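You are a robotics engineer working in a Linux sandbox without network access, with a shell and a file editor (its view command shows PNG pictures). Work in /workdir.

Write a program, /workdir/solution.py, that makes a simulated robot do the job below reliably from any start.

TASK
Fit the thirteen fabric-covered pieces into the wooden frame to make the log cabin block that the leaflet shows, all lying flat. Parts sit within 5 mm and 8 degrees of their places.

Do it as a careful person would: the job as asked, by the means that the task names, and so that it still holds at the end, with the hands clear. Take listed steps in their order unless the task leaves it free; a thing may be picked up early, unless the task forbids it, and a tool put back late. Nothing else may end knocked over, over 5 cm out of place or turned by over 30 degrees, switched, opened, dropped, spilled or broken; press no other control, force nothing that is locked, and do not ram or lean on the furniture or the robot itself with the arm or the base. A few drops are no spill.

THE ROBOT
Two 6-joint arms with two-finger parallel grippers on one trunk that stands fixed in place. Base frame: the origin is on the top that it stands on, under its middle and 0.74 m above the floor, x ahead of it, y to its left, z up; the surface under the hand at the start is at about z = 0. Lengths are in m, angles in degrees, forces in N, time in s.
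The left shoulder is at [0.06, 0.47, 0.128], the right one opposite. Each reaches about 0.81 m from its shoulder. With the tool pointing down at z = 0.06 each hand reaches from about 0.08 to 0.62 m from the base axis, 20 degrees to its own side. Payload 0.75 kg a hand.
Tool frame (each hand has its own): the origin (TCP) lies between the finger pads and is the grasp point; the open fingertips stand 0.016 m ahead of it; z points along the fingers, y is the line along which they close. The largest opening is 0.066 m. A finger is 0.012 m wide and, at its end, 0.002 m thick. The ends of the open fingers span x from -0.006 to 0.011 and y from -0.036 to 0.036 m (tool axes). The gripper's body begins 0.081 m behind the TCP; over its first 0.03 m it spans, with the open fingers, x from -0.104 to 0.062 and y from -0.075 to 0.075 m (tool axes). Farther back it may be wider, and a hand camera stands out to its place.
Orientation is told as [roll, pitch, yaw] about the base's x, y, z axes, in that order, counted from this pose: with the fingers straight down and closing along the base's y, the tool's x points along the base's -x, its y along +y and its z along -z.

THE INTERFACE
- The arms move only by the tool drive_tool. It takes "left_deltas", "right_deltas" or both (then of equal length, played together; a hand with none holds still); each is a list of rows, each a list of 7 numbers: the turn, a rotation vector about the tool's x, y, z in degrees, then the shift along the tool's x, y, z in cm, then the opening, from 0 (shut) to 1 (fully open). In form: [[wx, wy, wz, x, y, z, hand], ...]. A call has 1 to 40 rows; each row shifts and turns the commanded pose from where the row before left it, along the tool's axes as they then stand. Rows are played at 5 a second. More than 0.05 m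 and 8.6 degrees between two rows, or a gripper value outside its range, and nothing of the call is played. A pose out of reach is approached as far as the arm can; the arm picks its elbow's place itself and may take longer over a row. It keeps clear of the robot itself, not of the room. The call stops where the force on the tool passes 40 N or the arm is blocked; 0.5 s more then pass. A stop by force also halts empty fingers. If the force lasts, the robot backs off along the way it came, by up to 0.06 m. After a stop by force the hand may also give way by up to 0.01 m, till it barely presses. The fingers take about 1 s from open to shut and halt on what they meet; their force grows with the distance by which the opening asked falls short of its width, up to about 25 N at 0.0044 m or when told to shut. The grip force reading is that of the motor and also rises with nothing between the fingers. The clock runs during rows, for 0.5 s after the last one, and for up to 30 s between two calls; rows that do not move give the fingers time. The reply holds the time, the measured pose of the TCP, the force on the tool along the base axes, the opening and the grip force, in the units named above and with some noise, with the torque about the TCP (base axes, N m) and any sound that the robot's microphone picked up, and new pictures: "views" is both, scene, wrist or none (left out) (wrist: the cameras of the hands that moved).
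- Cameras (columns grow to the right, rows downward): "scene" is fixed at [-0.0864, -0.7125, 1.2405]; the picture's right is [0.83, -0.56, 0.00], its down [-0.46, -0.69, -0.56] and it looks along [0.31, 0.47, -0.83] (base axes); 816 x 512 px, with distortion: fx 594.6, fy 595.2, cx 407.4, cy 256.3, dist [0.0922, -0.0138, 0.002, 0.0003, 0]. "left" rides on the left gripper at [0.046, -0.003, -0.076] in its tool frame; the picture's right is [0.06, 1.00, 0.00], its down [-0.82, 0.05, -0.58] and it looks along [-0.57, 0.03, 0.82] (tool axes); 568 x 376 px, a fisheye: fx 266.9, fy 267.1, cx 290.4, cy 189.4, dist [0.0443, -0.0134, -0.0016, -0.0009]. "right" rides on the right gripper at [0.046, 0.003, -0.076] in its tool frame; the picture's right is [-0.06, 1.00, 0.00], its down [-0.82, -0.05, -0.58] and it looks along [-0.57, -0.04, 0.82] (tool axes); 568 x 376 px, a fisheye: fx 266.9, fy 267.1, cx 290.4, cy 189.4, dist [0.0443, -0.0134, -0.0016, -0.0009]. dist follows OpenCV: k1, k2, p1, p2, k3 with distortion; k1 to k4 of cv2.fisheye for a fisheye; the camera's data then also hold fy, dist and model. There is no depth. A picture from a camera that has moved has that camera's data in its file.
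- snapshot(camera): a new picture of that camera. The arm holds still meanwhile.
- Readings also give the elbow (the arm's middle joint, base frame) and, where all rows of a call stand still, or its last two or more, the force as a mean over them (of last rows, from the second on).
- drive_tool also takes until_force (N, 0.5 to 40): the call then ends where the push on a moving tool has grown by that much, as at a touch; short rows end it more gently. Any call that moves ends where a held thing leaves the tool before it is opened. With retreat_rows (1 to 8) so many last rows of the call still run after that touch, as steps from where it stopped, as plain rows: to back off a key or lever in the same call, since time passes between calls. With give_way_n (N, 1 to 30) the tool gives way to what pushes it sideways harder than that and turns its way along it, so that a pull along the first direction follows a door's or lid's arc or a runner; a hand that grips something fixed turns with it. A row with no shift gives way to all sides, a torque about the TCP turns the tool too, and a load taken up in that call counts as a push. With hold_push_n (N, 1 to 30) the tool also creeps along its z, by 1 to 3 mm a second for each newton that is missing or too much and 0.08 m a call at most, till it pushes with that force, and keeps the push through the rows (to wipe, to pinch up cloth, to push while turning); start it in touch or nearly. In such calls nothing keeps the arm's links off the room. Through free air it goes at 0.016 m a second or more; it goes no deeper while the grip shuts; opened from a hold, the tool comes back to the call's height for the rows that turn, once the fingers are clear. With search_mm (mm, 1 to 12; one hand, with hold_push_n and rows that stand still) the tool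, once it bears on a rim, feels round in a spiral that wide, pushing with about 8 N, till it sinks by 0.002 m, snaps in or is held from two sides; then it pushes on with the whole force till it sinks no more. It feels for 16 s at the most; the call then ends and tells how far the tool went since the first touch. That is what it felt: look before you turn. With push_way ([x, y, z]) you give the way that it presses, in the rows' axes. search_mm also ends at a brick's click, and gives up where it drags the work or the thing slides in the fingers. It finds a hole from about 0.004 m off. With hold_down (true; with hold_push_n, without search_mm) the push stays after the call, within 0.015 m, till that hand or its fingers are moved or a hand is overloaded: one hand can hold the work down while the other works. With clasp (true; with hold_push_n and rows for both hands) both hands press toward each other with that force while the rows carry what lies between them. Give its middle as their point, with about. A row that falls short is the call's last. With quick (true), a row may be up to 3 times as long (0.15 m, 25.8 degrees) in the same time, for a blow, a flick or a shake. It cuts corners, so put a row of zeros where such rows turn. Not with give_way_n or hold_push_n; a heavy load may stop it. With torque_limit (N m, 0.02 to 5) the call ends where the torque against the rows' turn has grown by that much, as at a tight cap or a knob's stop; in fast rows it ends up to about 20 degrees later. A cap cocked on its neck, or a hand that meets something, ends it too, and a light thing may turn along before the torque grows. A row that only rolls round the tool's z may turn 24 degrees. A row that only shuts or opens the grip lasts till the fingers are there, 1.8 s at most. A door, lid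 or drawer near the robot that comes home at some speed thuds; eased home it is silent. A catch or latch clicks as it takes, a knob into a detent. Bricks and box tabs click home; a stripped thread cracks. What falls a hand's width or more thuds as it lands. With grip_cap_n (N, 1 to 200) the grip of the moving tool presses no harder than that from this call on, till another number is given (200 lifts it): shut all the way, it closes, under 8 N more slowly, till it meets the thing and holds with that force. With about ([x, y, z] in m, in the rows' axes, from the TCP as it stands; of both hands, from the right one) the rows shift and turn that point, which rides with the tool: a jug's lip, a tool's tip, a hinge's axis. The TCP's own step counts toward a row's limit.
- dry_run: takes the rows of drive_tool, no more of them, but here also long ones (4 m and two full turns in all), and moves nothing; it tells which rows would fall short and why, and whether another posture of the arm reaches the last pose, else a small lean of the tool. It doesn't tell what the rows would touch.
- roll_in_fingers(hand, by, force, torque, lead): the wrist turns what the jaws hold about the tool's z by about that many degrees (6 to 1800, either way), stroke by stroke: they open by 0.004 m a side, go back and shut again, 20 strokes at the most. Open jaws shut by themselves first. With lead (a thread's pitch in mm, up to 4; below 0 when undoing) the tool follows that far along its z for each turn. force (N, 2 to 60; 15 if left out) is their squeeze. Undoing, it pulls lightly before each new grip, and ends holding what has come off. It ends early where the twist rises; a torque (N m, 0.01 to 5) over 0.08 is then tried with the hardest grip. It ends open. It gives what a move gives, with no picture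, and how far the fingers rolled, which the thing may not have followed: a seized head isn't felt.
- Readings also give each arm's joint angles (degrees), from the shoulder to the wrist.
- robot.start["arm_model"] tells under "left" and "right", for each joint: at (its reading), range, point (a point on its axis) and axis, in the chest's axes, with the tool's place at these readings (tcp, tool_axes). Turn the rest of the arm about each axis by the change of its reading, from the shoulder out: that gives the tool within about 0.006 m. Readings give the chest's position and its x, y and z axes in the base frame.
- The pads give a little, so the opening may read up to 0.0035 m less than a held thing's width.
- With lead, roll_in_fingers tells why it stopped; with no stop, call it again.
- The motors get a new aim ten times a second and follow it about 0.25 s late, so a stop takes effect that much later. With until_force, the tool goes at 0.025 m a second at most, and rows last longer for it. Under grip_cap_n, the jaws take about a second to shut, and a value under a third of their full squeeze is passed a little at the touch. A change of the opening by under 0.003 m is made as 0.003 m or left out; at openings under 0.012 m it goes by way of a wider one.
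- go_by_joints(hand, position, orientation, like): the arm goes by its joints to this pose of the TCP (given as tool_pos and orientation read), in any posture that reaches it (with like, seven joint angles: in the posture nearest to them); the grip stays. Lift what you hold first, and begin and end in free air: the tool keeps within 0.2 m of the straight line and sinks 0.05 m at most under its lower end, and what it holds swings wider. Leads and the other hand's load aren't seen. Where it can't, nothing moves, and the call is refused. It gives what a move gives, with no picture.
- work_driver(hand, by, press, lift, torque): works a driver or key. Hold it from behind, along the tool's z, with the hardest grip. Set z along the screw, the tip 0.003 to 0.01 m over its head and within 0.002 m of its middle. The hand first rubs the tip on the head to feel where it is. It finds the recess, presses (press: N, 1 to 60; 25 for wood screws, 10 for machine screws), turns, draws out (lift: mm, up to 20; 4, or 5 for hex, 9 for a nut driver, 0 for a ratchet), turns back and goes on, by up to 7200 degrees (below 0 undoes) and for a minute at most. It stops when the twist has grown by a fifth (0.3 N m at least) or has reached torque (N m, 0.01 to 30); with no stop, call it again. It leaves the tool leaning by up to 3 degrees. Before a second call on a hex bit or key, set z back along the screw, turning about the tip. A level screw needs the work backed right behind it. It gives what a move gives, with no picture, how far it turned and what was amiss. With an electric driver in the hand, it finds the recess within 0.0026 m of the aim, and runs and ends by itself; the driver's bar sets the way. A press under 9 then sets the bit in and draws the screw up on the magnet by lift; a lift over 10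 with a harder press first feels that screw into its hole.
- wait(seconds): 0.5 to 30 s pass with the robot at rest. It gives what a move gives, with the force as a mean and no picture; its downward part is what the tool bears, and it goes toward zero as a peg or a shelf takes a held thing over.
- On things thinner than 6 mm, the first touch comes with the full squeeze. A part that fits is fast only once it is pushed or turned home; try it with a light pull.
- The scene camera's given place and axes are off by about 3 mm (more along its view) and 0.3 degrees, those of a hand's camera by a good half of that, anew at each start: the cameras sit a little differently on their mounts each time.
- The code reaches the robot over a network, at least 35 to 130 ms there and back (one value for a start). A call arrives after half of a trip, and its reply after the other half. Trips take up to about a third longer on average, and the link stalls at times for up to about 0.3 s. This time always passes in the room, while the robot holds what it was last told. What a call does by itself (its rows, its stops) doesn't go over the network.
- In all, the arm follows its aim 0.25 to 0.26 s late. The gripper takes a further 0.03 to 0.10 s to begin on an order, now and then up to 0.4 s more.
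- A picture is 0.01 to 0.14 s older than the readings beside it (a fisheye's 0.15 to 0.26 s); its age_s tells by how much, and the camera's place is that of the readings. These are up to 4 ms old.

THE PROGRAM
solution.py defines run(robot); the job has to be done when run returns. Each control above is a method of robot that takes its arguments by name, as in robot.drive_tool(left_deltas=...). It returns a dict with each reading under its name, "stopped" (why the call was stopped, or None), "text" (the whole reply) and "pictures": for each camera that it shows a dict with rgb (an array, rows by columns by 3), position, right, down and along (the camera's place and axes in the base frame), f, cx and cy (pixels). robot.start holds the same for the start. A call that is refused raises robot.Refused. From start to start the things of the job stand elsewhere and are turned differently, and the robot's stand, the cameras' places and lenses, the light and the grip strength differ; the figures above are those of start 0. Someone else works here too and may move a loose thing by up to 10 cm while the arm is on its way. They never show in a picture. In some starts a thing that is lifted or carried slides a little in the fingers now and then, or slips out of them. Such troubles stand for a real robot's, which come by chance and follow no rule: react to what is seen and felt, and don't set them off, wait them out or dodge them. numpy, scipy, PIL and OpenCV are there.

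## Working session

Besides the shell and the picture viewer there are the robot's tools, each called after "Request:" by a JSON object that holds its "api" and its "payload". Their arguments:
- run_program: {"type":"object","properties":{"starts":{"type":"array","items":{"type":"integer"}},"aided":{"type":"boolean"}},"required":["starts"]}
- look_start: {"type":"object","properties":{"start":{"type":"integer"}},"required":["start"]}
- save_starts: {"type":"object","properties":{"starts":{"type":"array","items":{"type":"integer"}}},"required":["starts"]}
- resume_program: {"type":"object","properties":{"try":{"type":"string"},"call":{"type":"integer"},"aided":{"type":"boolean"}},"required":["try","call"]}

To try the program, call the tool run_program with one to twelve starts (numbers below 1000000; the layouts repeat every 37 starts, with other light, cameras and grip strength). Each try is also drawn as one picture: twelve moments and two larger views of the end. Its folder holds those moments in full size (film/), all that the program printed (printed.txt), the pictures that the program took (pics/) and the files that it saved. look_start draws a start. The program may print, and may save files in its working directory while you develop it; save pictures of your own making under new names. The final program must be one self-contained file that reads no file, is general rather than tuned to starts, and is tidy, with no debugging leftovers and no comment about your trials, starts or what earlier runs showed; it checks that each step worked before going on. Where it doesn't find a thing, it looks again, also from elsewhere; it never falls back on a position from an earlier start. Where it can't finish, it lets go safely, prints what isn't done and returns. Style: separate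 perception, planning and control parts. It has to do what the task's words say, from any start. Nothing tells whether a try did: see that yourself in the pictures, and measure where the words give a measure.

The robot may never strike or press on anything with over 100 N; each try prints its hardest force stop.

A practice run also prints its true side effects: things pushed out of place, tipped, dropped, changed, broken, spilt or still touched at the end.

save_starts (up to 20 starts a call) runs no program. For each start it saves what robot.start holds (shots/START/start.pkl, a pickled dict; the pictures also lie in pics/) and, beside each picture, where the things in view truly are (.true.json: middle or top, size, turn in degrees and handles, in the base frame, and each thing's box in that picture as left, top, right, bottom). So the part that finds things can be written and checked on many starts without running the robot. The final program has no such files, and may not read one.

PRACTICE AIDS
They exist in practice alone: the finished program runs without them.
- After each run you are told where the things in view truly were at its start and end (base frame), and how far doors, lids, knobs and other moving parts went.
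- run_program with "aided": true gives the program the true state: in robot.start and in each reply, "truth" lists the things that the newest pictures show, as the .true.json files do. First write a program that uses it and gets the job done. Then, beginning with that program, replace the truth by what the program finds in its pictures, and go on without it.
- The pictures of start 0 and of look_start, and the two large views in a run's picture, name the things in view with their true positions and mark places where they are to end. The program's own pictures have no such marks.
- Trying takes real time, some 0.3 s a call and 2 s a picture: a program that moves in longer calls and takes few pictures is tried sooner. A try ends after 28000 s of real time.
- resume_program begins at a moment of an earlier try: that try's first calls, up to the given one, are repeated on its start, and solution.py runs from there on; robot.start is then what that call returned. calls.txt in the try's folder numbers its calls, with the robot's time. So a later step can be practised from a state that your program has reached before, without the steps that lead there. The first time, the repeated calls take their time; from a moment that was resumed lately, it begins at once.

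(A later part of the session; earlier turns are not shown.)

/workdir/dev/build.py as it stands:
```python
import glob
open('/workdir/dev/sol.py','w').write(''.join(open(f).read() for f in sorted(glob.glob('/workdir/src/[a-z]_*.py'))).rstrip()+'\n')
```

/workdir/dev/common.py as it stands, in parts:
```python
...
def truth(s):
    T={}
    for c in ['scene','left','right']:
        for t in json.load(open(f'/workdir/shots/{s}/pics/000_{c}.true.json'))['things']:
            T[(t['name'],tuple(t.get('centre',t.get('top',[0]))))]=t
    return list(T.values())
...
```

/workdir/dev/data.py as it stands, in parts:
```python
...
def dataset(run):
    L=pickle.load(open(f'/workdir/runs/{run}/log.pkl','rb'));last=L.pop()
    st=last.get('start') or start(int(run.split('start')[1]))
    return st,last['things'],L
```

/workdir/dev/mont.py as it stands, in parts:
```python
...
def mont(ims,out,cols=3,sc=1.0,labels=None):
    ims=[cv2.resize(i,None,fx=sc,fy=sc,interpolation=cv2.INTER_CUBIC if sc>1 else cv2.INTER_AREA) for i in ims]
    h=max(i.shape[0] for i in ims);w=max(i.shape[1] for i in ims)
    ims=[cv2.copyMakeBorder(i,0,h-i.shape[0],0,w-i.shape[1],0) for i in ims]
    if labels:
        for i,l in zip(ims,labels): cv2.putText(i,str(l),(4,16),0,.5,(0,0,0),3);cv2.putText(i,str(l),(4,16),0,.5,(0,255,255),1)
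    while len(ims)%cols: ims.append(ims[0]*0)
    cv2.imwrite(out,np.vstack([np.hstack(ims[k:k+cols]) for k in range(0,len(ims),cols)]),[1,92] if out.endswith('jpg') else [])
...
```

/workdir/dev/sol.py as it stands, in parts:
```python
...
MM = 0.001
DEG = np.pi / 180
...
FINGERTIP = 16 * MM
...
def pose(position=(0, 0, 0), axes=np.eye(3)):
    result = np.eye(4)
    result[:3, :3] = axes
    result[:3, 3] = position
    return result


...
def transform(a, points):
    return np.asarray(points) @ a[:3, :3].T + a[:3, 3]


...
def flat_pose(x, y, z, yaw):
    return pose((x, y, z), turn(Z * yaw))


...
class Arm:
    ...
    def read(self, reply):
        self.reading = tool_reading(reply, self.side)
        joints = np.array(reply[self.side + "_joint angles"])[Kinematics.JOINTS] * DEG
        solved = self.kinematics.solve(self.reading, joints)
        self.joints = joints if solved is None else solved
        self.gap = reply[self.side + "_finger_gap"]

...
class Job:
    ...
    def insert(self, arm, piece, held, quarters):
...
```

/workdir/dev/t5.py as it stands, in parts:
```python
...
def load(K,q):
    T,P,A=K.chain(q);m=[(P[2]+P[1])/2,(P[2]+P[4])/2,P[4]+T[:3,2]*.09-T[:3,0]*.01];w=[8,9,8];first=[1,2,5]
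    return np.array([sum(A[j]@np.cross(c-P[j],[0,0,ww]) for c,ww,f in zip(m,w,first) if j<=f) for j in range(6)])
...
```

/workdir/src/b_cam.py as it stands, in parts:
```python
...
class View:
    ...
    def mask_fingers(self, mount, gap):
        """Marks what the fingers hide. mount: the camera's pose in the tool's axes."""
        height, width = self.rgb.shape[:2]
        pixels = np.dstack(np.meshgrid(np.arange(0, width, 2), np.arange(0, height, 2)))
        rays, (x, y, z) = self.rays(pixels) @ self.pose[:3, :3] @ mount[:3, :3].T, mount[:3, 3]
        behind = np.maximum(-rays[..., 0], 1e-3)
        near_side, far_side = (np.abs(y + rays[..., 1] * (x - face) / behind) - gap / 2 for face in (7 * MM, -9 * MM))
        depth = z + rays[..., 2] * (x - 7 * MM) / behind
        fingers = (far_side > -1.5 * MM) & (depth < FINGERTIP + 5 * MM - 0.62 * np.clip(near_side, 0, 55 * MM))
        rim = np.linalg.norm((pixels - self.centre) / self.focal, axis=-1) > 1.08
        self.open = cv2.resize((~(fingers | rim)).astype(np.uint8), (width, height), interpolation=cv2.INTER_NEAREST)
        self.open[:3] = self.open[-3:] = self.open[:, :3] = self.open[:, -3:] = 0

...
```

```bash
cd /workdir; ls runs; ls runs/009_start0 | head -80; cat runs/009_start0/notes.txt; cat dev/viz.py dev/common.py dev/data.py dev/t1.py dev/exp2.py dev/t10.py
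```

```text
003_start6
004_start0
005_start1
006_start1
007_start2
007_start7
008_start0
008_start25
008_start30
008_start35
008_start40
008_start41
008_start46
008_start57
008_start6
008_start73
009_start0
009_start7
010_start0
calls.txt
film
film.png
log.pkl
n018_frame.jpg
n025_piece.jpg
n030_held.jpg
n033_frame.jpg
n033_held.jpg
n040_frame.jpg
n040_held.jpg
n048_step1.jpg
n050_step2.jpg
n052_step3.jpg
n056_frame.jpg
n056_placed.jpg
n061_piece.jpg
n067_held.jpg
n070_frame.jpg
n070_held.jpg
n077_frame.jpg
n077_held.jpg
n086_step1.jpg
n088_step2.jpg
n090_step3.jpg
n094_frame.jpg
n094_placed.jpg
n101_piece.jpg
n106_held.jpg
n109_frame.jpg
n109_held.jpg
n116_frame.jpg
n116_held.jpg
n124_step1.jpg
n126_step2.jpg
n128_step3.jpg
n132_frame.jpg
n132_placed.jpg
n137_piece.jpg
n145_held.jpg
n149_frame.jpg
n149_held.jpg
n156_frame.jpg
n156_held.jpg
n162_step1.jpg
n164_step2.jpg
n166_step3.jpg
n170_frame.jpg
n170_placed.jpg
notes.txt
pics
printed.txt
solution.py
18 t18 frame q0.61 n146 g1 [ -0.7  -8.4   0.1 | -0.14  0.03  0.47]
18 t18 frame q0.91 n235 g1 [  0.4   6.8  -0.5 | -0.05  0.08 -0.24]
18 t18 plan piece=blue 7-cell piece cost=2.1822441667318344 side=left lean=-24.0 place=0
25 t27 piece q0.96 n223 g1 [  1.5  -1.1  -1.1 | -4.65 -0.04 -0.07]
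27 t30 at grip [ -0.5  -0.5   0.1 | -0.01  0.10 -0.16]
28 t31 shut gap=0.0234 [ -0.4  -0.3  -0.3 |  0.12  0.11 -0.12]
30 t33 held q0.90 n92 g1 [  3.5  -1.2   0.7 | -0.08 -0.17 -0.10] in hand [ -2.7  -1.2  18.8 |  0.10 23.66  0.08]
33 t37 held q0.90 n117 g1 [ -1.4   0.2  -0.6 | -0.01  0.79  0.06] in hand [ -1.2  -0.9  18.8 |  0.10 24.45  0.03]
33 t37 frame q0.67 n34 g1 [ -1.1  -0.9   0.1 |  0.02  0.02 -0.03]
39 t44 settled ok=False [ -0.8   0.1  -1.5 |  0.05  0.23 -0.01]
40 t44 held q0.80 n103 g1 [ -1.6  -0.3  -0.1 |  0.02 -0.14  0.04] in hand [  0.3  -1.3  18.2 |  0.07 24.32 -0.01]
40 t44 frame q0.58 n28 g1 [ -0.1   0.7   0.1 |  0.00  0.04 -0.03]
45 t50 settled ok=True [ -0.5  -0.2   0.3 |  0.04  0.15 -0.20]
46 t54 step k=0 [  0.3   0.4   1.2 | -0.05  0.03  0.31] F=[1. 2. 4.]
47 t56 step k=1 [ -0.5   1.0   0.4 | -0.05 -0.27  0.12] F=[-16. -12.  -1.]
49 t57 step k=2 [ -0.4  -1.5  -4.1 | -0.40  0.24 -0.19] F=[16. 14. -3.]
51 t58 step k=3 [  0.9  -2.2  -0.4 | -0.04  0.05 -0.33] F=[-16. -14.   0.]
56 t63 frame q0.44 n49 g1 [  1.1  -2.7  -0.3 |  0.01  0.01 -0.85]
56 t63 placed q0.81 n50 g1 [ -0.2  -0.2  -0.4 |  0.31 -1.13  0.19]
56 t63 plan piece=blue 6-cell piece cost=0.0 side=left lean=0.0 place=0
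61 t73 piece q0.92 n164 g1 [ -1.5   0.1   0.7 |  0.86  2.38 -0.01]
64 t77 at grip [  0.3   0.5   0.9 |  0.08 -0.01 -0.04]
65 t78 shut gap=0.0234 [  0.5   1.0   0.2 |  0.28  0.03  0.05]
67 t80 held q0.93 n91 g1 [  1.1  -0.9   0.1 | -0.01  0.96 -0.03] in hand [ -0.4  -0.9  18.7 |  0.01  0.98  0.03]
70 t85 held q0.88 n89 g1 [ -2.4   0.1  -0.0 | -0.01 -1.64 -0.09] in hand [  2.0  -0.9  18.6 |  0.01 -0.66  0.13]
70 t85 frame q0.48 n31 g1 [  1.6   0.8   0.0 |  0.03 -0.03  0.33]
76 t92 settled ok=False [  0.2   0.6  -0.3 | -0.09 -0.03  0.12]
77 t92 held q0.84 n86 g1 [ -0.7   0.0   0.5 |  0.01 -0.11 -0.07] in hand [  2.7  -0.8  18.2 |  0.00 -0.76  0.19]
77 t92 frame q0.51 n31 g1 [  0.5   0.1   0.2 |  0.00 -0.03 -0.13]
83 t99 settled ok=False [ -0.4   0.1   1.6 |  0.06 -0.07  0.00]
84 t102 step k=0 [ -0.6  -0.2  -0.1 | -0.04  0.04  0.08] F=[ 0. -2.  3.]
85 t103 step k=1 [ -2.2  -0.2  -1.9 |  0.07  0.14 -0.12] F=[-10.  13.  -1.]
87 t106 step k=2 [ -3.4  -1.8   1.2 | -0.03  0.04 -0.33] F=[-1. -1.  4.]
89 t107 step k=3 [ -3.4  -3.9   3.4 | -0.03 -0.06 -0.44] F=[  5. -10.  -1.]
94 t112 frame q0.53 n86 g1 [  0.9  -1.7  -0.1 |  0.16 -0.04  0.24]
94 t112 placed q1.00 n44 g1 [ -0.0  -0.7  -0.0 |  0.31  0.06 -0.51]
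94 t112 plan piece=pink 6-cell piece cost=0.0 side=right lean=0.0 place=0
101 t126 piece q0.90 n155 g1 [ -0.5   0.1   0.3 | -0.73 -0.13 -0.13]
103 t129 at grip [  0.0  -0.2  -0.3 | -0.11  0.05 -0.16]
104 t130 shut gap=0.0234 [ -0.2  -0.3  -1.3 | -0.23 -0.15 -0.26]
106 t132 held q0.81 n88 g1 [ -1.5   0.9  -0.0 |  0.05 -0.55  0.15] in hand [  1.1   0.9  17.2 | -0.05 -0.78 -0.15]
109 t135 held q0.72 n79 g1 [  1.1  -0.4   0.2 |  0.07  0.09  0.03] in hand [ -0.0   0.5  17.0 | -0.11 -0.69 -0.18]
109 t135 frame q0.56 n80 g1 [  0.1   1.5  -0.2 |  0.04  0.03 -0.33]
115 t143 settled ok=False [  0.1  -0.6  -0.8 | -0.24  0.02 -0.01]
116 t143 held q0.75 n82 g1 [  0.3   0.1   0.7 | -0.01  0.38 -0.04] in hand [ -0.3   0.6  16.4 | -0.11 -0.31 -0.14]
116 t143 frame q0.43 n33 g1 [ -0.2   0.2  -0.4 | -0.04 -0.00  0.20]
121 t149 settled ok=True [ -0.3   0.4   0.3 | -0.02  0.12  0.12]
122 t151 step k=0 [  0.2  -1.0   2.0 | -0.11 -0.37  0.09] F=[ 1. -0.  3.]
123 t153 step k=1 [ -1.2  -1.3   0.2 | -0.09 -0.06 -0.10] F=[-12.   5.  -0.]
125 t155 step k=2 [ -2.4  -2.2   3.1 |  0.01  0.04 -0.12] F=[ 1. -2.  6.]
127 t157 step k=3 [ -2.3  -4.1   5.3 |  0.11  0.03 -0.23] F=[ 3. -4. 13.]
132 t160 frame q0.62 n159 g1 [  1.0   0.1  -0.5 |  0.15  0.31  0.23]
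132 t160 placed q1.00 n51 g1 [ -0.1  -0.9   0.0 |  0.16 -0.01 -0.65]
132 t160 plan piece=pink 5-cell piece cost=2.7134995460510254 side=right lean=24.0 place=0
137 t172 piece q0.90 n159 g1 [  0.0  -0.7   0.2 | -0.11  0.29 -0.18]
142 t178 at grip [ -0.0   0.7  -1.6 | -0.37  0.05 -0.09]
143 t179 shut gap=0.0234 [  0.8   2.5  -1.5 |  0.14 -0.15 -0.30]
145 t181 held q0.74 n68 g1 [ -8.3   0.4   0.5 | -0.01  0.49  0.07] in hand [  6.1   0.4  19.3 |  0.02 -23.52 -0.06]
149 t194 held q0.71 n67 g1 [ -0.3  -0.0  -0.1 | -0.01  0.17  0.01] in hand [  6.2   0.4  19.5 |  0.03 -23.35 -0.07]
149 t194 frame q0.65 n143 g1 [ -0.9  -0.1  -0.3 |  0.05  0.03 -0.18]
155 t201 settled ok=True [  0.1  -0.1   0.1 |  0.23  0.22 -0.00]
156 t201 held q0.73 n68 g1 [ -0.2   0.1   0.2 | -0.01 -0.06  0.01] in hand [  6.5   0.5  19.4 |  0.04 -23.41 -0.08]
156 t201 frame q0.63 n123 g1 [  0.2   0.2  -0.2 |  0.00  0.01 -0.08]
159 t205 settled ok=True [ -0.3   0.4  -0.3 |  0.05 -0.08 -0.13]
160 t207 step k=0 [ -1.5  -0.8   3.3 | -0.22  0.20  0.15] F=[-2. -2.  6.]
161 t209 step k=1 [ -3.6  -0.6   2.8 | -0.46  0.51 -0.02] F=[-6. -9.  0.]
163 t210 step k=2 [ -2.2  -1.0   2.2 | -0.43  0.25  0.23] F=[3. 6. 3.]
165 t213 step k=3 [ -2.8  -2.8   6.4 | -0.43  0.15  0.11] F=[-0. -2.  8.]
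170 t217 frame q0.66 n196 g1 [  0.0   0.6  -0.3 | -0.20  0.07  0.25]
170 t217 placed q0.64 n43 g1 [ -0.0  -1.9   0.5 |  0.55 -0.52 -1.19]
from sol import *
from mont import mont
import pickle
np.set_printoptions(suppress=True,linewidth=200,precision=2)
PAL=dict(blue=(255,80,0),purple=(200,0,140),pink=(200,120,255),red=(0,0,255),teal=(220,220,0),yellow=(0,230,255),wood=(110,150,180),mat=(40,90,40),white=(255,255,255),rail=(20,50,130),dark=(60,60,60))
def classes(m): return np.clip(sum(m[k][...,None]*np.array(c) for k,c in PAL.items()),0,255).astype(np.uint8)
def dots(im,uv,col,sc=1,r=1):
    for p in uv: cv2.circle(im,tuple(np.round(((p+.5)*sc-.5)*8).astype(int).tolist()),int(r*8),col,-1,cv2.LINE_AA,3)
def draw(view,boxes,where,others=(),sc=2,im=None,col=(0,255,0)):
    if im is None: im=cv2.resize(view.rgb[...,::-1],None,fx=sc,fy=sc,interpolation=cv2.INTER_CUBIC)
    o=Outline(view,boxes,where,others,3*MM);dots(im,o.pixels,col,sc,1);return im
def crop(im,uv,r):
    im=cv2.copyMakeBorder(im,r,r,r,r,0);u,v=np.clip(np.round(uv).astype(int),0,[im.shape[1]-2*r,im.shape[0]-2*r]);return im[v:v+2*r,u:u+2*r].copy()
import pickle,cv2,numpy as np,json
def truth(s):
    T={}
    for c in ['scene','left','right']:
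        for t in json.load(open(f'/workdir/shots/{s}/pics/000_{c}.true.json'))['things']:
            T[(t['name'],tuple(t.get('centre',t.get('top',[0]))))]=t
    return list(T.values())
def start(s): return pickle.load(open(f'/workdir/shots/{s}/start.pkl','rb'))
import pickle,glob,os,numpy as np
from common import start
RUNS=['007_start2','007_start7']+['008_start%d'%s for s in (0,40,41,6,46,57,25,30,35,73)]
def dataset(run):
    L=pickle.load(open(f'/workdir/runs/{run}/log.pkl','rb'));last=L.pop()
    st=last.get('start') or start(int(run.split('start')[1]))
    return st,last['things'],L
from data import *; from sol import *
np.set_printoptions(suppress=True,linewidth=200,precision=2)
out={};E=[]
for run in RUNS:
    st,T,L=dataset(run);V=[]
    for side in('left','right'):
        K=Kinematics(st,side);C=Calibration(K,inverse(tool_reading(st,side))@View(st['pictures'][side]).pose)
        n=0
        for tag,r in [('start',st)]+[(e['tag'],e['r']) for e in L if e['side']==side]:
            if side not in r['pictures']: continue
            q=K.solve(tool_reading(r,side),np.array(r[side+'_joint angles'])[K.JOINTS]*DEG)
            v=View(r['pictures'][side]);v.pose=C.tool(q)@C.mount;g=locate_on_grid(v)
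            if g is None: print(run,side,tag[0],'none')
            else:
                d=difference(g[0]@inverse(C.mount),C.tool(q))
                if n>2:E.append(d)
                if n in(1,2,3) and np.abs(d[:3]).max()>.004: print(run,n,d[:3]*1000)
                if not C.update(q,*g): print(run,side,'gate',d[:3]*1000,d[3:]/DEG)
                n+=1
            v.pose=C.tool(q)@C.mount;V.append(dict(tag=tag,side=side,view=v,tool=C.tool(q),read=tool_reading(r,side)))
        print(run,side,C.state[:6]/DEG,C.state[6:9]*1000,C.state[12:15]*1000,np.sqrt(np.diag(C.covariance))[12:15]*1000,(V[-n]['tool']-V[-n]['read'])[:3,3]*1000)
    out[run]=(T,V)
E=np.array(E)*np.r_[[1000]*3,[57.3]*3];print(E.std(0),np.abs(E).max(0))
pickle.dump(out,open('/workdir/v/views.pkl','wb'))
import sol
from viz import *
def run(robot):
    job=Job(robot);arm=job.arms[0];K=arm.kinematics;L=[]
    arm.travel(pose((.33,.05,.07),DOWN))
    u=K.solve(arm.aim,arm.joints)
    def go(us,tag):
        rows=[]
        for x in us:
            t=K.forward(x);l=inverse(arm.aim)@t;rows.append([*(turn_vector(l[:3,:3])/DEG).tolist(),*(l[:3,3]*100).tolist(),1.]);arm.aim=t
        arm.play(rows);L.append((tag,us[-1].copy(),arm.joints.copy(),np.array(robot.last['left_joint angles'])[K.JOINTS]))
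    for k in range(6): go([u],'zero')
    for j,step,n in[(2,.15,16),(1,.15,16),(4,.1,12)]:
        for s in(1,-1):
            for k in range(n): u=u+np.eye(6)[j]*s*step*DEG;go([u],'j%d'%j)
    pickle.dump(L,open('L.pkl','wb'))
from viz import *
import rec
ims=[];R=list(rec.calls('009_start0'));st=R[0][2];gap={}
for n,(name,kw,r) in enumerate(R):
    if 'clock' in r: last=r
    if n in(25,40,56,145,156,170):
        r=rec.unpack(r);side=kw['camera'];v=View(r['pictures'][side]);v.mask_fingers(inverse(tool_reading(last,side))@v.pose,last[side+'_finger_gap'])
        im=v.rgb[...,::-1].copy();im[v.open==0]=im[v.open==0]//2+(0,0,100);ims.append(im)
mont(ims,'/workdir/v/a.jpg',3,1)
```

View /workdir/start0/pics/000_scene.png

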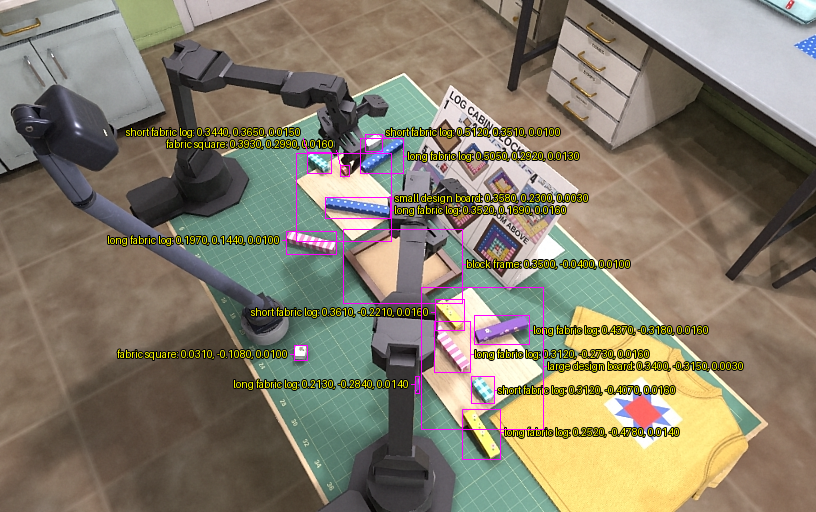

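```bash
cd /workdir; cat dev/mont.py; python3 - <<'E'
import sys;sys.path.insert(0,'dev')
from mont import mont
import cv2
d='runs/009_start0/'
mont([cv2.resize(cv2.imread(d+f),(852,564)) for f in ['n116_frame.jpg','n124_step1.jpg','n128_step3.jpg','n132_placed.jpg']],'v/a.jpg',2,1)
E
```

```text
import sys,cv2,numpy as np
def mont(ims,out,cols=3,sc=1.0,labels=None):
    ims=[cv2.resize(i,None,fx=sc,fy=sc,interpolation=cv2.INTER_CUBIC if sc>1 else cv2.INTER_AREA) for i in ims]
    h=max(i.shape[0] for i in ims);w=max(i.shape[1] for i in ims)
    ims=[cv2.copyMakeBorder(i,0,h-i.shape[0],0,w-i.shape[1],0) for i in ims]
    if labels:
        for i,l in zip(ims,labels): cv2.putText(i,str(l),(4,16),0,.5,(0,0,0),3);cv2.putText(i,str(l),(4,16),0,.5,(0,255,255),1)
    while len(ims)%cols: ims.append(ims[0]*0)
    cv2.imwrite(out,np.vstack([np.hstack(ims[k:k+cols]) for k in range(0,len(ims),cols)]),[1,92] if out.endswith('jpg') else [])
if __name__=='__main__':
    fs=sys.argv[3:]
    mont([cv2.imread(f) for f in fs],'/workdir/v/a.jpg',int(sys.argv[1]),float(sys.argv[2]),[f.split('/')[-1][:-4] for f in fs])
```

View /workdir/v/a.jpg

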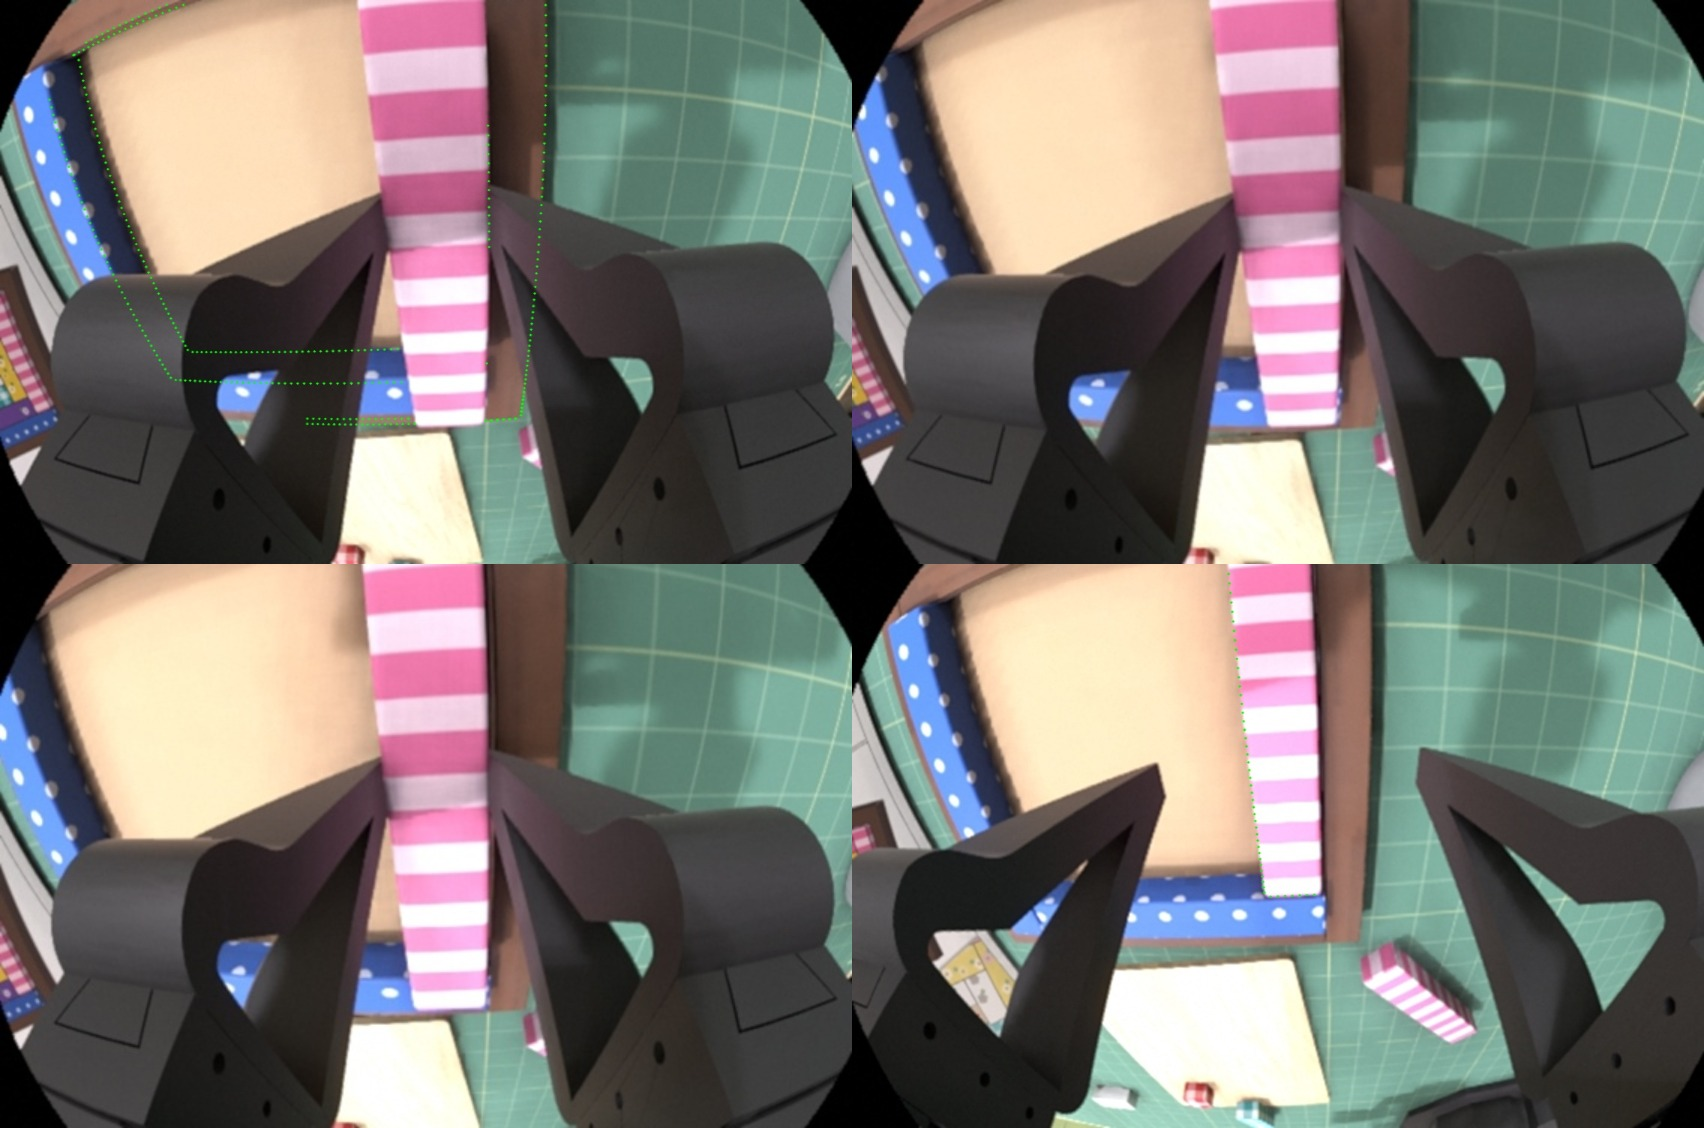

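```bash
cd /workdir/dev; python3 - <<'E'
from common import *
import numpy as np
np.set_printoptions(suppress=True,precision=3,linewidth=200)
for t in truth(0): print({k:v for k,v in t.items() if k!='box'})
for s in range(37):
    T=truth(s)
    f=[t for t in T if 'frame' in t['name']][0];l=[t for t in T if 'leaflet' in t['name']]
    o=[(t['name'][:5],np.round(t['centre'][:2],2).tolist(),round(t['yaw'])) for t in T if 'board' in t['name']]
    print(s,f['centre'][:2],f['yaw'],l and (l[0]['centre'][:2],l[0]['yaw']),o,sum('fabric' in t['name'] for t in T))
E
cat ../runs/009_start0/printed.txt | head; ls ../runs/009_start0/film; ls -la ../v | head -30
```

```text
{'name': 'block frame', 'centre': [0.35, -0.04, 0.01], 'size': [0.211, 0.211, 0.02], 'yaw': -90.0, 'tilt': 0, 'foot_top_z': [0.0, 0.02]}
{'name': 'fabric square', 'centre': [0.393, 0.299, 0.016], 'size': [0.025, 0.025, 0.02], 'yaw': 6.0, 'tilt': 0, 'foot_top_z': [0.006, 0.026]}
{'name': 'fabric square', 'centre': [0.031, -0.108, 0.01], 'size': [0.025, 0.025, 0.02], 'yaw': -37.0, 'tilt': 0, 'foot_top_z': [0.0, 0.02]}
{'name': 'short fabric log', 'centre': [0.512, 0.351, 0.01], 'size': [0.05, 0.025, 0.02], 'yaw': 5.0, 'tilt': 0, 'foot_top_z': [0.0, 0.02]}
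{'name': 'short fabric log', 'centre': [0.312, -0.407, 0.016], 'size': [0.05, 0.025, 0.02], 'yaw': -90.0, 'tilt': 0, 'foot_top_z': [0.006, 0.026]}
{'name': 'short fabric log', 'centre': [0.344, 0.365, 0.015], 'size': [0.075, 0.025, 0.02], 'yaw': -83.0, 'tilt': 8, 'foot_top_z': [0.0, 0.031]}
{'name': 'short fabric log', 'centre': [0.361, -0.221, 0.016], 'size': [0.075, 0.025, 0.02], 'yaw': -88.0, 'tilt': 0, 'foot_top_z': [0.006, 0.026]}
{'name': 'long fabric log', 'centre': [0.252, -0.478, 0.014], 'size': [0.1, 0.025, 0.02], 'yaw': -94.0, 'tilt': 4, 'foot_top_z': [0.0, 0.027]}
{'name': 'long fabric log', 'centre': [0.213, -0.284, 0.014], 'size': [0.1, 0.025, 0.02], 'yaw': -120.0, 'tilt': 7, 'foot_top_z': [0.0, 0.029]}
{'name': 'long fabric log', 'centre': [0.437, -0.318, 0.016], 'size': [0.125, 0.025, 0.02], 'yaw': -15.0, 'tilt': 0, 'foot_top_z': [0.006, 0.026]}
{'name': 'long fabric log', 'centre': [0.197, 0.144, 0.01], 'size': [0.125, 0.025, 0.02], 'yaw': -51.0, 'tilt': 0, 'foot_top_z': [0.0, 0.02]}
{'name': 'long fabric log', 'centre': [0.312, -0.273, 0.016], 'size': [0.15, 0.025, 0.02], 'yaw': -90.0, 'tilt': 0, 'foot_top_z': [0.006, 0.026]}
{'name': 'long fabric log', 'centre': [0.505, 0.292, 0.013], 'size': [0.15, 0.025, 0.02], 'yaw': -169.0, 'tilt': 2, 'foot_top_z': [0.0, 0.026]}
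{'name': 'long fabric log', 'centre': [0.352, 0.169, 0.016], 'size': [0.175, 0.025, 0.02], 'yaw': -45.0, 'tilt': 0, 'foot_top_z': [0.006, 0.026]}
{'name': 'small design board', 'centre': [0.358, 0.23, 0.003], 'size': [0.26, 0.17, 0.006], 'yaw': -85.0, 'tilt': 0, 'foot_top_z': [0.0, 0.006]}
{'name': 'large design board', 'centre': [0.34, -0.315, 0.003], 'size': [0.26, 0.225, 0.006], 'yaw': -90.0, 'tilt': 0, 'foot_top_z': [0.0, 0.006]}
0 [0.35, -0.04] -90.0 [] [('small', [0.36, 0.23], -85), ('large', [0.34, -0.32], -90)] 13
1 [0.314, 0.017] -95.0 [] [('large', [0.34, -0.26], -93), ('small', [0.32, 0.28], -91)] 13
2 [0.298, -0.002] -92.0 [] [('small', [0.28, 0.29], -88), ('large', [0.29, -0.26], -90)] 13
3 [0.319, 0.045] -91.0 [] [('large', [0.33, -0.21], -89), ('small', [0.33, 0.31], -85)] 13
4 [0.322, -0.032] -93.0 [] [('small', [0.34, 0.24], -90), ('large', [0.35, -0.32], -91)] 13
5 [0.33, 0.06] -90.0 [] [('small', [0.34, 0.34], -90), ('large', [0.34, -0.22], -90)] 13
6 [0.28, 0.06] -90.0 ([0.575, 0.033], -90.0) [('large', [0.29, -0.22], -90)] 13
7 [0.33, 0.06] -90.0 [] [('small', [0.34, 0.34], -90), ('large', [0.36, -0.22], -89)] 13
8 [0.35, -0.05] -88.0 [] [('small', [0.35, 0.23], -91), ('large', [0.33, -0.32], -87)] 13
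9 [0.33, -0.04] -90.0 [] [('small', [0.34, 0.24], -90), ('large', [0.35, -0.31], -86)] 13
10 [0.33, -0.04] -90.0 [] [('small', [0.34, 0.24], -90), ('large', [0.34, -0.32], -88)] 13
11 [0.347, 0.017] -87.0 [] [('small', [0.34, 0.29], -89), ('large', [0.35, -0.26], -90)] 13
12 [0.353, 0.02] -89.0 [] [('small', [0.34, 0.28], -90), ('large', [0.34, -0.26], -90)] 13
13 [0.348, 0.069] -84.0 [] [('small', [0.33, 0.35], -84), ('large', [0.34, -0.21], -88)] 13
14 [0.312, 0.069] -89.0 [] [('small', [0.34, 0.34], -90), ('large', [0.34, -0.22], -90)] 13
15 [0.33, -0.04] -90.0 [] [('small', [0.35, 0.25], -99), ('large', [0.35, -0.3], -89)] 13
16 [0.313, 0.026] -87.0 [] [('large', [0.36, -0.26], -89), ('small', [0.34, 0.28], -90)] 13
17 [0.33, -0.04] -90.0 [] [('small', [0.33, 0.25], -88), ('large', [0.34, -0.32], -90)] 13
18 [0.356, -0.041] -85.0 [] [('large', [0.34, -0.32], -91), ('small', [0.33, 0.23], -91)] 13
19 [0.311, -0.035] -85.0 [] [('small', [0.32, 0.24], -87), ('large', [0.36, -0.32], -87)] 13
20 [0.335, -0.061] -91.0 [] [('large', [0.34, -0.32], -90), ('small', [0.36, 0.24], -94)] 13
21 [0.335, 0.065] -92.0 [] [('large', [0.34, -0.22], -90), ('small', [0.34, 0.34], -90)] 13
22 [0.338, 0.013] -91.0 [] [('large', [0.34, -0.26], -90), ('small', [0.34, 0.28], -90)] 13
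23 [0.33, -0.04] -90.0 [] [('small', [0.34, 0.24], -90), ('large', [0.34, -0.31], -90)] 13
24 [0.28, 0.01] -90.0 ([0.585, 0.011], -90.0) [('small', [0.28, 0.28], -93)] 13
25 [0.298, 0.116] -90.0 [] [('small', [0.29, 0.38], -90)] 13
26 [0.322, -0.033] -90.0 ([0.621, -0.019], -89.0) [('small', [0.34, 0.24], -90)] 13
27 [0.314, 0.043] -87.0 [] [('large', [0.34, -0.22], -90), ('small', [0.34, 0.34], -90)] 13
28 [0.353, -0.039] -86.0 [] [('small', [0.34, 0.24], -90), ('large', [0.34, -0.31], -90)] 13
29 [0.276, 0.003] -90.0 [] [('small', [0.28, 0.28], -85), ('large', [0.29, -0.26], -90)] 13
30 [0.348, -0.036] -91.0 ([0.621, -0.04], -93.0) [('small', [0.34, 0.24], -90)] 13
31 [0.33, -0.04] -90.0 [] [('small', [0.32, 0.23], -84), ('large', [0.36, -0.3], -96)] 13
32 [0.328, -0.053] -89.0 [] [('large', [0.36, -0.31], -88), ('small', [0.34, 0.24], -90)] 13
33 [0.315, -0.025] -92.0 [] [('large', [0.35, -0.31], -93), ('small', [0.34, 0.24], -90)] 13
34 [0.33, -0.04] -90.0 [] [('small', [0.34, 0.24], -90), ('large', [0.34, -0.32], -90)] 13
35 [0.33, 0.06] -90.0 ([0.616, 0.034], -84.0) [('large', [0.35, -0.21], -88)] 13
36 [0.339, -0.034] -95.0 [] [('small', [0.34, 0.24], -90), ('large', [0.36, -0.32], -92)] 13
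00_0s.png
01_21s.png
02_33s.png
03_50s.png
04_71s.png
05_90s.png
06_102s.png
07_126s.png
08_151s.png
09_179s.png
10_201s.png
11_228s.png
total 775804
drwxr-xr-x 2 agent agent      4096 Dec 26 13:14 .
drwxr-xr-x 9 agent agent      4096 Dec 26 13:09 ..
-rw-r--r-- 1 agent agent    466760 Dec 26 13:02 G.pkl
-rw-r--r-- 1 agent agent    269227 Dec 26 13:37 a.jpg
-rw-r--r-- 1 agent agent     31185 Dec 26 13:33 a.png
-rw-r--r-- 1 agent agent    707780 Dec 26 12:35 grid0.jpg
-rw-r--r-- 1 agent agent    715474 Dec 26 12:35 grid1.jpg
-rw-r--r-- 1 agent agent    689555 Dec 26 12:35 grid2.jpg
-rw-r--r-- 1 agent agent    648157 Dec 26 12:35 grid3.jpg
-rw-r--r-- 1 agent agent    344906 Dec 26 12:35 lay.png
-rw-r--r-- 1 agent agent    326455 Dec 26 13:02 poses.pkl
-rw-r--r-- 1 agent agent   2251319 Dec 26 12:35 s0.png
-rw-r--r-- 1 agent agent   2240679 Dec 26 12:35 s1.png
-rw-r--r-- 1 agent agent   2022402 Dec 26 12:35 s2.png
-rw-r--r-- 1 agent agent   1980283 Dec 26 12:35 s3.png
-rw-r--r-- 1 agent agent 775496822 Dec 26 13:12 views.pkl
-rw-r--r-- 1 agent agent   1543222 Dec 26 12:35 w0.png
-rw-r--r-- 1 agent agent   1559652 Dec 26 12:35 w1.png
-rw-r--r-- 1 agent agent   1556860 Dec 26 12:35 w2.png
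-rw-r--r-- 1 agent agent   1524318 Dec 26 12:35 w3.png
```

```bash
cd /workdir; python3 - <<'E'
import re
p='src/b_cam.py';s=open(p).read()
s=s.replace("for face in (7 * MM, -9 * MM))","for face in (7 * MM, -5 * MM))").replace("(far_side > -1.5 * MM) & (depth < FINGERTIP + 5 * MM","(far_side > -1.2 * MM) & (depth < FINGERTIP + 7 * MM")
open(p,'w').write(s)
E
python3 dev/build.py; cd dev; python3 t10.py
```

```text
(no output)
```

View /workdir/v/a.jpg

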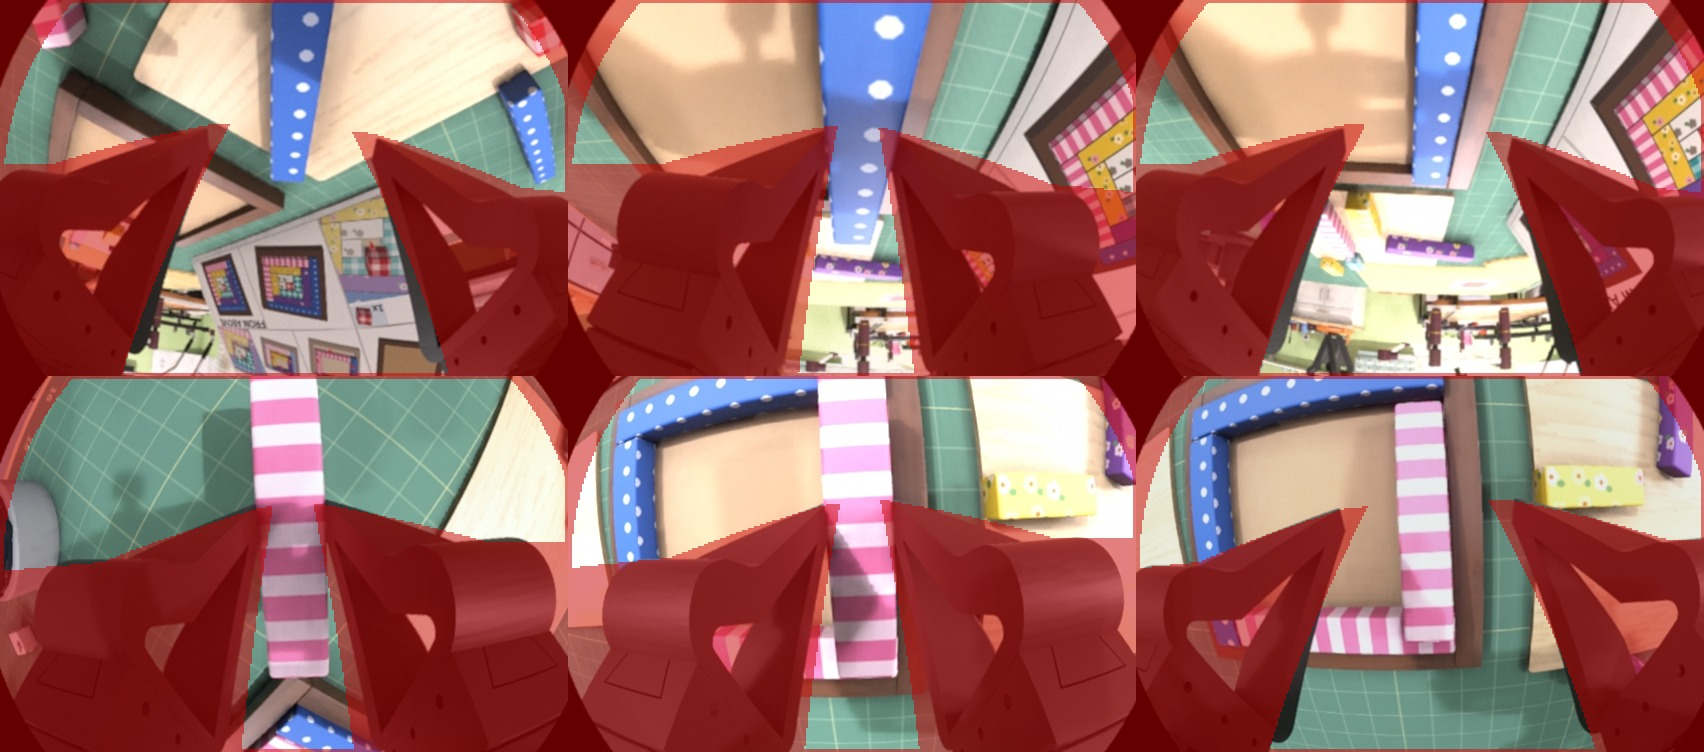

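```bash
cd /workdir/dev; cat > mksets.py <<'E'
from viz import *
from data import dataset
out={}
D=pickle.load(open('../v/views.pkl','rb'))
for run,(T,V) in D.items():
    st,_,L=dataset(run);res=[]
    for e in V:
        v=e['view'];pic=dict(right=v.pose[:3,0],down=v.pose[:3,1],along=v.pose[:3,2],position=v.pose[:3,3],f=v.focal[0],fy=v.focal[1],cx=v.centre[0],cy=v.centre[1],dist=v.lens[:-1][::-1],rgb=cv2.imencode('.png',v.rgb)[1])
        res.append(dict(tag=e['tag'],side=e['side'],pic=pic,tool=e['tool'],read=e['read']))
    out[run]=(T,res);print(run,[(e['side'][0],e['tag'] if e['tag']=='start' else e['tag'][0]) for e in res][:8],len(res))
pickle.dump(out,open('../v/sets.pkl','wb'))
for e in res[:7]: print(e['tag'],e['read'][:3,3])
E
python3 mksets.py; rm ../v/views.pkl
python3 - <<'E'
from viz import *
from common import *
im=np.full((760,1500,3),255,np.uint8)
P=lambda p:np.c_[750-p[:,1]*1000,660-p[:,0]*1000].astype(np.int32)
for s in range(37):
    for t in truth(s):
        c=(0,0,200) if 'fabric' in t['name'] else (200,200,200) if 'board' in t['name'] else (0,120,0)
        g=flat_pose(*t['centre'],t['yaw']*DEG);a,b=np.array(t['size'][:2])/2
        cv2.polylines(im,[P(transform(g,[[a,b,0],[a,-b,0],[-a,-b,0],[-a,b,0]]))],True,c,1)
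for y in(.47,-.47): cv2.circle(im,tuple(P(np.array([[.06,y]]))[0].tolist()),60,(0,0,0),2)
cv2.circle(im,(750,660),45,(0,0,0),2)
for x in np.arange(0,.7,.1): cv2.putText(im,'%.1f'%x,(5,int(660-x*1000)),0,.5,(0,0,0))
for y in np.arange(-.7,.71,.1): cv2.putText(im,'%.1f'%y,(int(740-y*1000),750),0,.5,(0,0,0))
cv2.imwrite('../v/a.png',im)
E
```

```text
007_start2 [('l', 'start'), ('l', 's'), ('l', 's'), ('l', 's'), ('l', 'hover'), ('l', 'hover'), ('l', 'hover'), ('l', 'hover')] 20
007_start7 [('l', 'start'), ('l', 's'), ('l', 's'), ('l', 's'), ('l', 'hover'), ('l', 'hover'), ('l', 'hover'), ('l', 'hover')] 21
008_start0 [('l', 'start'), ('l', 's'), ('l', 's'), ('l', 's'), ('l', 'hover'), ('l', 'hover'), ('l', 'hover'), ('l', 'hover')] 20
008_start40 [('l', 'start'), ('l', 's'), ('l', 's'), ('l', 's'), ('l', 'hover'), ('l', 'hover'), ('l', 'hover'), ('l', 'hover')] 21
008_start41 [('l', 'start'), ('l', 's'), ('l', 's'), ('l', 's'), ('l', 'hover'), ('l', 'hover'), ('l', 'hover'), ('l', 'hover')] 20
008_start6 [('l', 'start'), ('l', 's'), ('l', 's'), ('l', 's'), ('l', 'hover'), ('l', 'hover'), ('l', 'hover'), ('l', 'hover')] 20
008_start46 [('l', 'start'), ('l', 's'), ('l', 's'), ('l', 's'), ('l', 'hover'), ('l', 'hover'), ('l', 'hover'), ('l', 'hover')] 20
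008_start57 [('l', 'start'), ('l', 's'), ('l', 's'), ('l', 's'), ('l', 'hover'), ('l', 'hover'), ('l', 'hover'), ('l', 'hover')] 20
008_start25 [('l', 'start'), ('l', 's'), ('l', 's'), ('l', 's'), ('l', 'hover'), ('l', 'hover'), ('l', 'hover'), ('l', 'hover')] 20
008_start30 [('l', 'start'), ('l', 's'), ('l', 's'), ('l', 's'), ('l', 'hover'), ('l', 'hover'), ('l', 'hover'), ('l', 'hover')] 20
008_start35 [('l', 'start'), ('l', 's'), ('l', 's'), ('l', 's'), ('l', 'hover'), ('l', 'hover'), ('l', 'hover'), ('l', 'hover')] 20
008_start73 [('l', 'start'), ('l', 's'), ('l', 's'), ('l', 's'), ('l', 'hover'), ('l', 'hover'), ('l', 'hover'), ('l', 'hover')] 20
start [0.34 0.11 0.21]
survey [0.31 0.16 0.26]
survey [0.15 0.21 0.26]
survey [0.32 0.43 0.26]
('hover', {'name': 'fabric square', 'centre': [0.155, 0.113, 0.01], 'size': [0.025, 0.025, 0.02], 'yaw': -17.0, 'tilt': 0, 'foot_top_z': [0.0, 0.02]}) [0.16 0.12 0.1 ]
('hover', {'name': 'long fabric log', 'centre': [0.386, 0.194, 0.016], 'size': [0.15, 0.025, 0.02], 'yaw': 159.0, 'tilt': 0, 'foot_top_z': [0.006, 0.026]}) [0.33 0.21 0.1 ]
('hover', {'name': 'long fabric log', 'centre': [0.257, 0.304, 0.016], 'size': [0.175, 0.025, 0.02], 'yaw': 110.0, 'tilt': 0, 'foot_top_z': [0.006, 0.026]}) [0.24 0.36 0.1 ]Traceback (most recent call last):
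  File "<stdin>", line 8, in <module>
KeyError: 'yaw'
```

View /workdir/v/a.png

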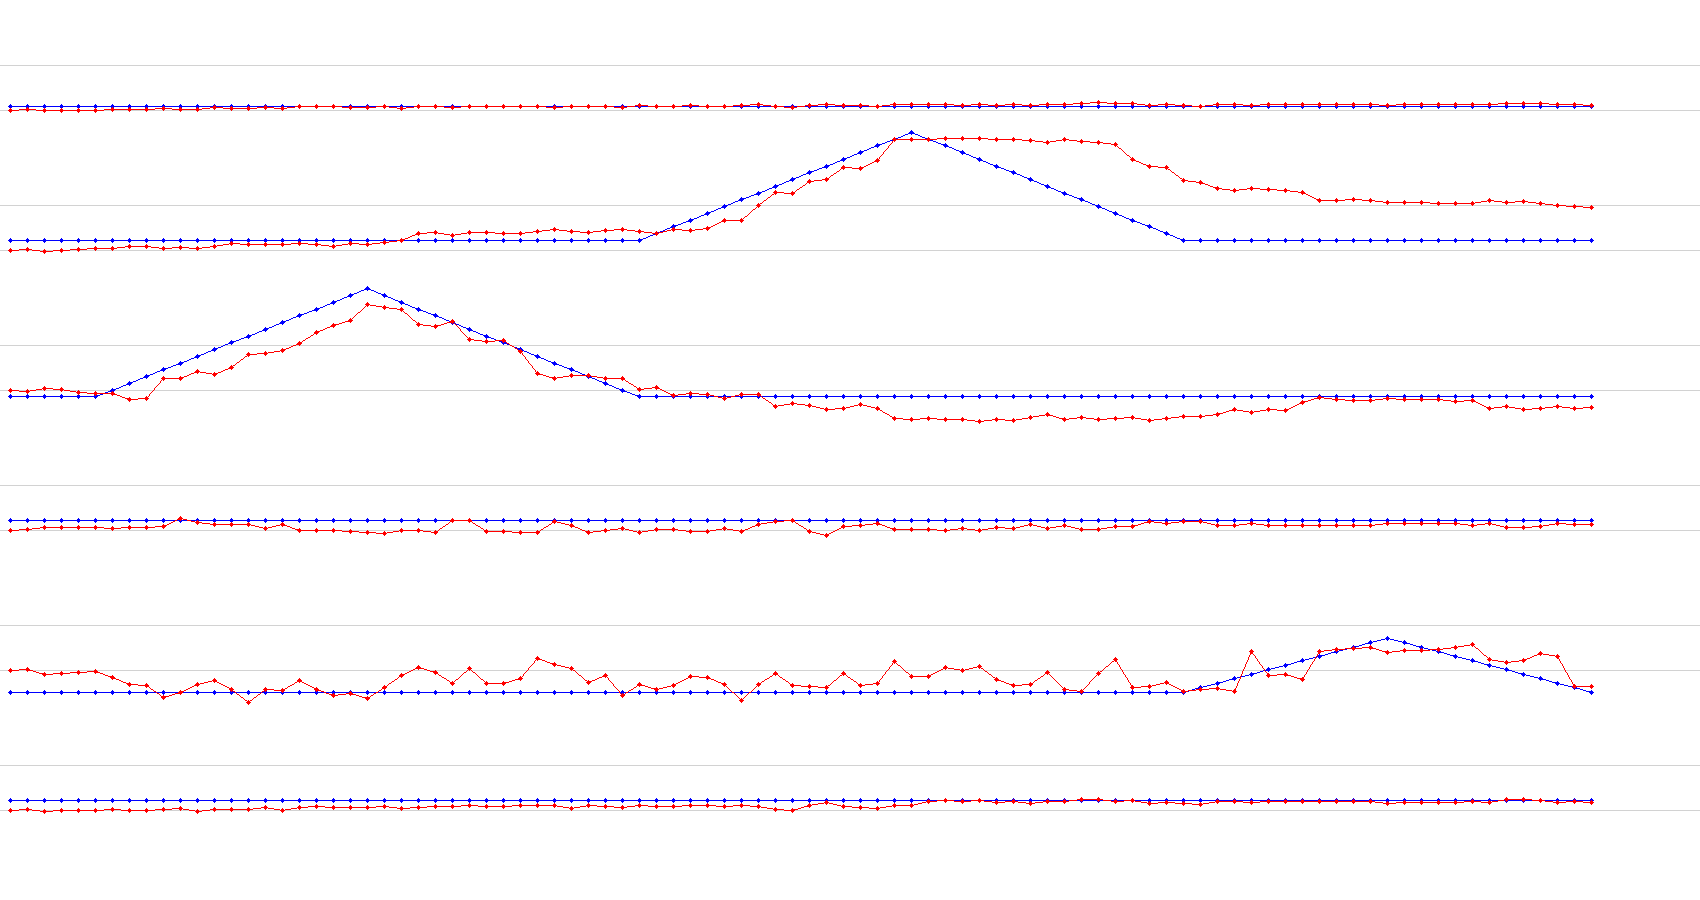

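```bash
cd /workdir/dev; python3 - <<'E'
from viz import *
from common import *
im=np.full((760,1500,3),255,np.uint8)
P=lambda p:np.c_[750-p[:,1]*1000,660-p[:,0]*1000].astype(np.int32)
for s in range(37):
    for t in truth(s):
        if 'yaw' not in t: print(s,t);continue
        c=(0,0,200) if 'fabric' in t['name'] else (200,200,200) if 'board' in t['name'] else (0,120,0)
        g=flat_pose(*t['centre'],t['yaw']*DEG);a,b=np.array(t['size'][:2])/2
        cv2.polylines(im,[P(transform(g,[[a,b,0],[a,-b,0],[-a,-b,0],[-a,b,0]]))],True,c,1)
for y in(.47,-.47): cv2.circle(im,tuple(P(np.array([[.06,y]]))[0].tolist()),60,(0,0,0),2)
cv2.circle(im,(750,660),45,(0,0,0),2)
for x in np.arange(0,.7,.1): cv2.putText(im,'%.1f'%x,(5,int(660-x*1000)),0,.5,(0,0,0))
for y in np.arange(-.7,.71,.1): cv2.putText(im,'%.1f'%y,(int(740-y*1000),750),0,.5,(0,0,0))
cv2.imwrite('../v/a.png',im)
E
```

```text
25 {'name': 'yellow t-shirt', 'centre': [0.471, -0.472, -0.001], 'corners': [[0.636, -0.638, -0.003], [0.586, -0.223, 0.003], [0.24, -0.308, 0.002], [0.24, -0.642, 0.002]], 'top_z': 0.007, 'own_corners': [[0.24, -0.308, 0.002], [0.24, -0.642, 0.002], [0.584, -0.654, -0.087], [0.586, -0.223, 0.003]], 'lies_open': 1.0, 'neck': [0.674, -0.475, 0.002], 'box': [64, -71, 477, 256]}
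```

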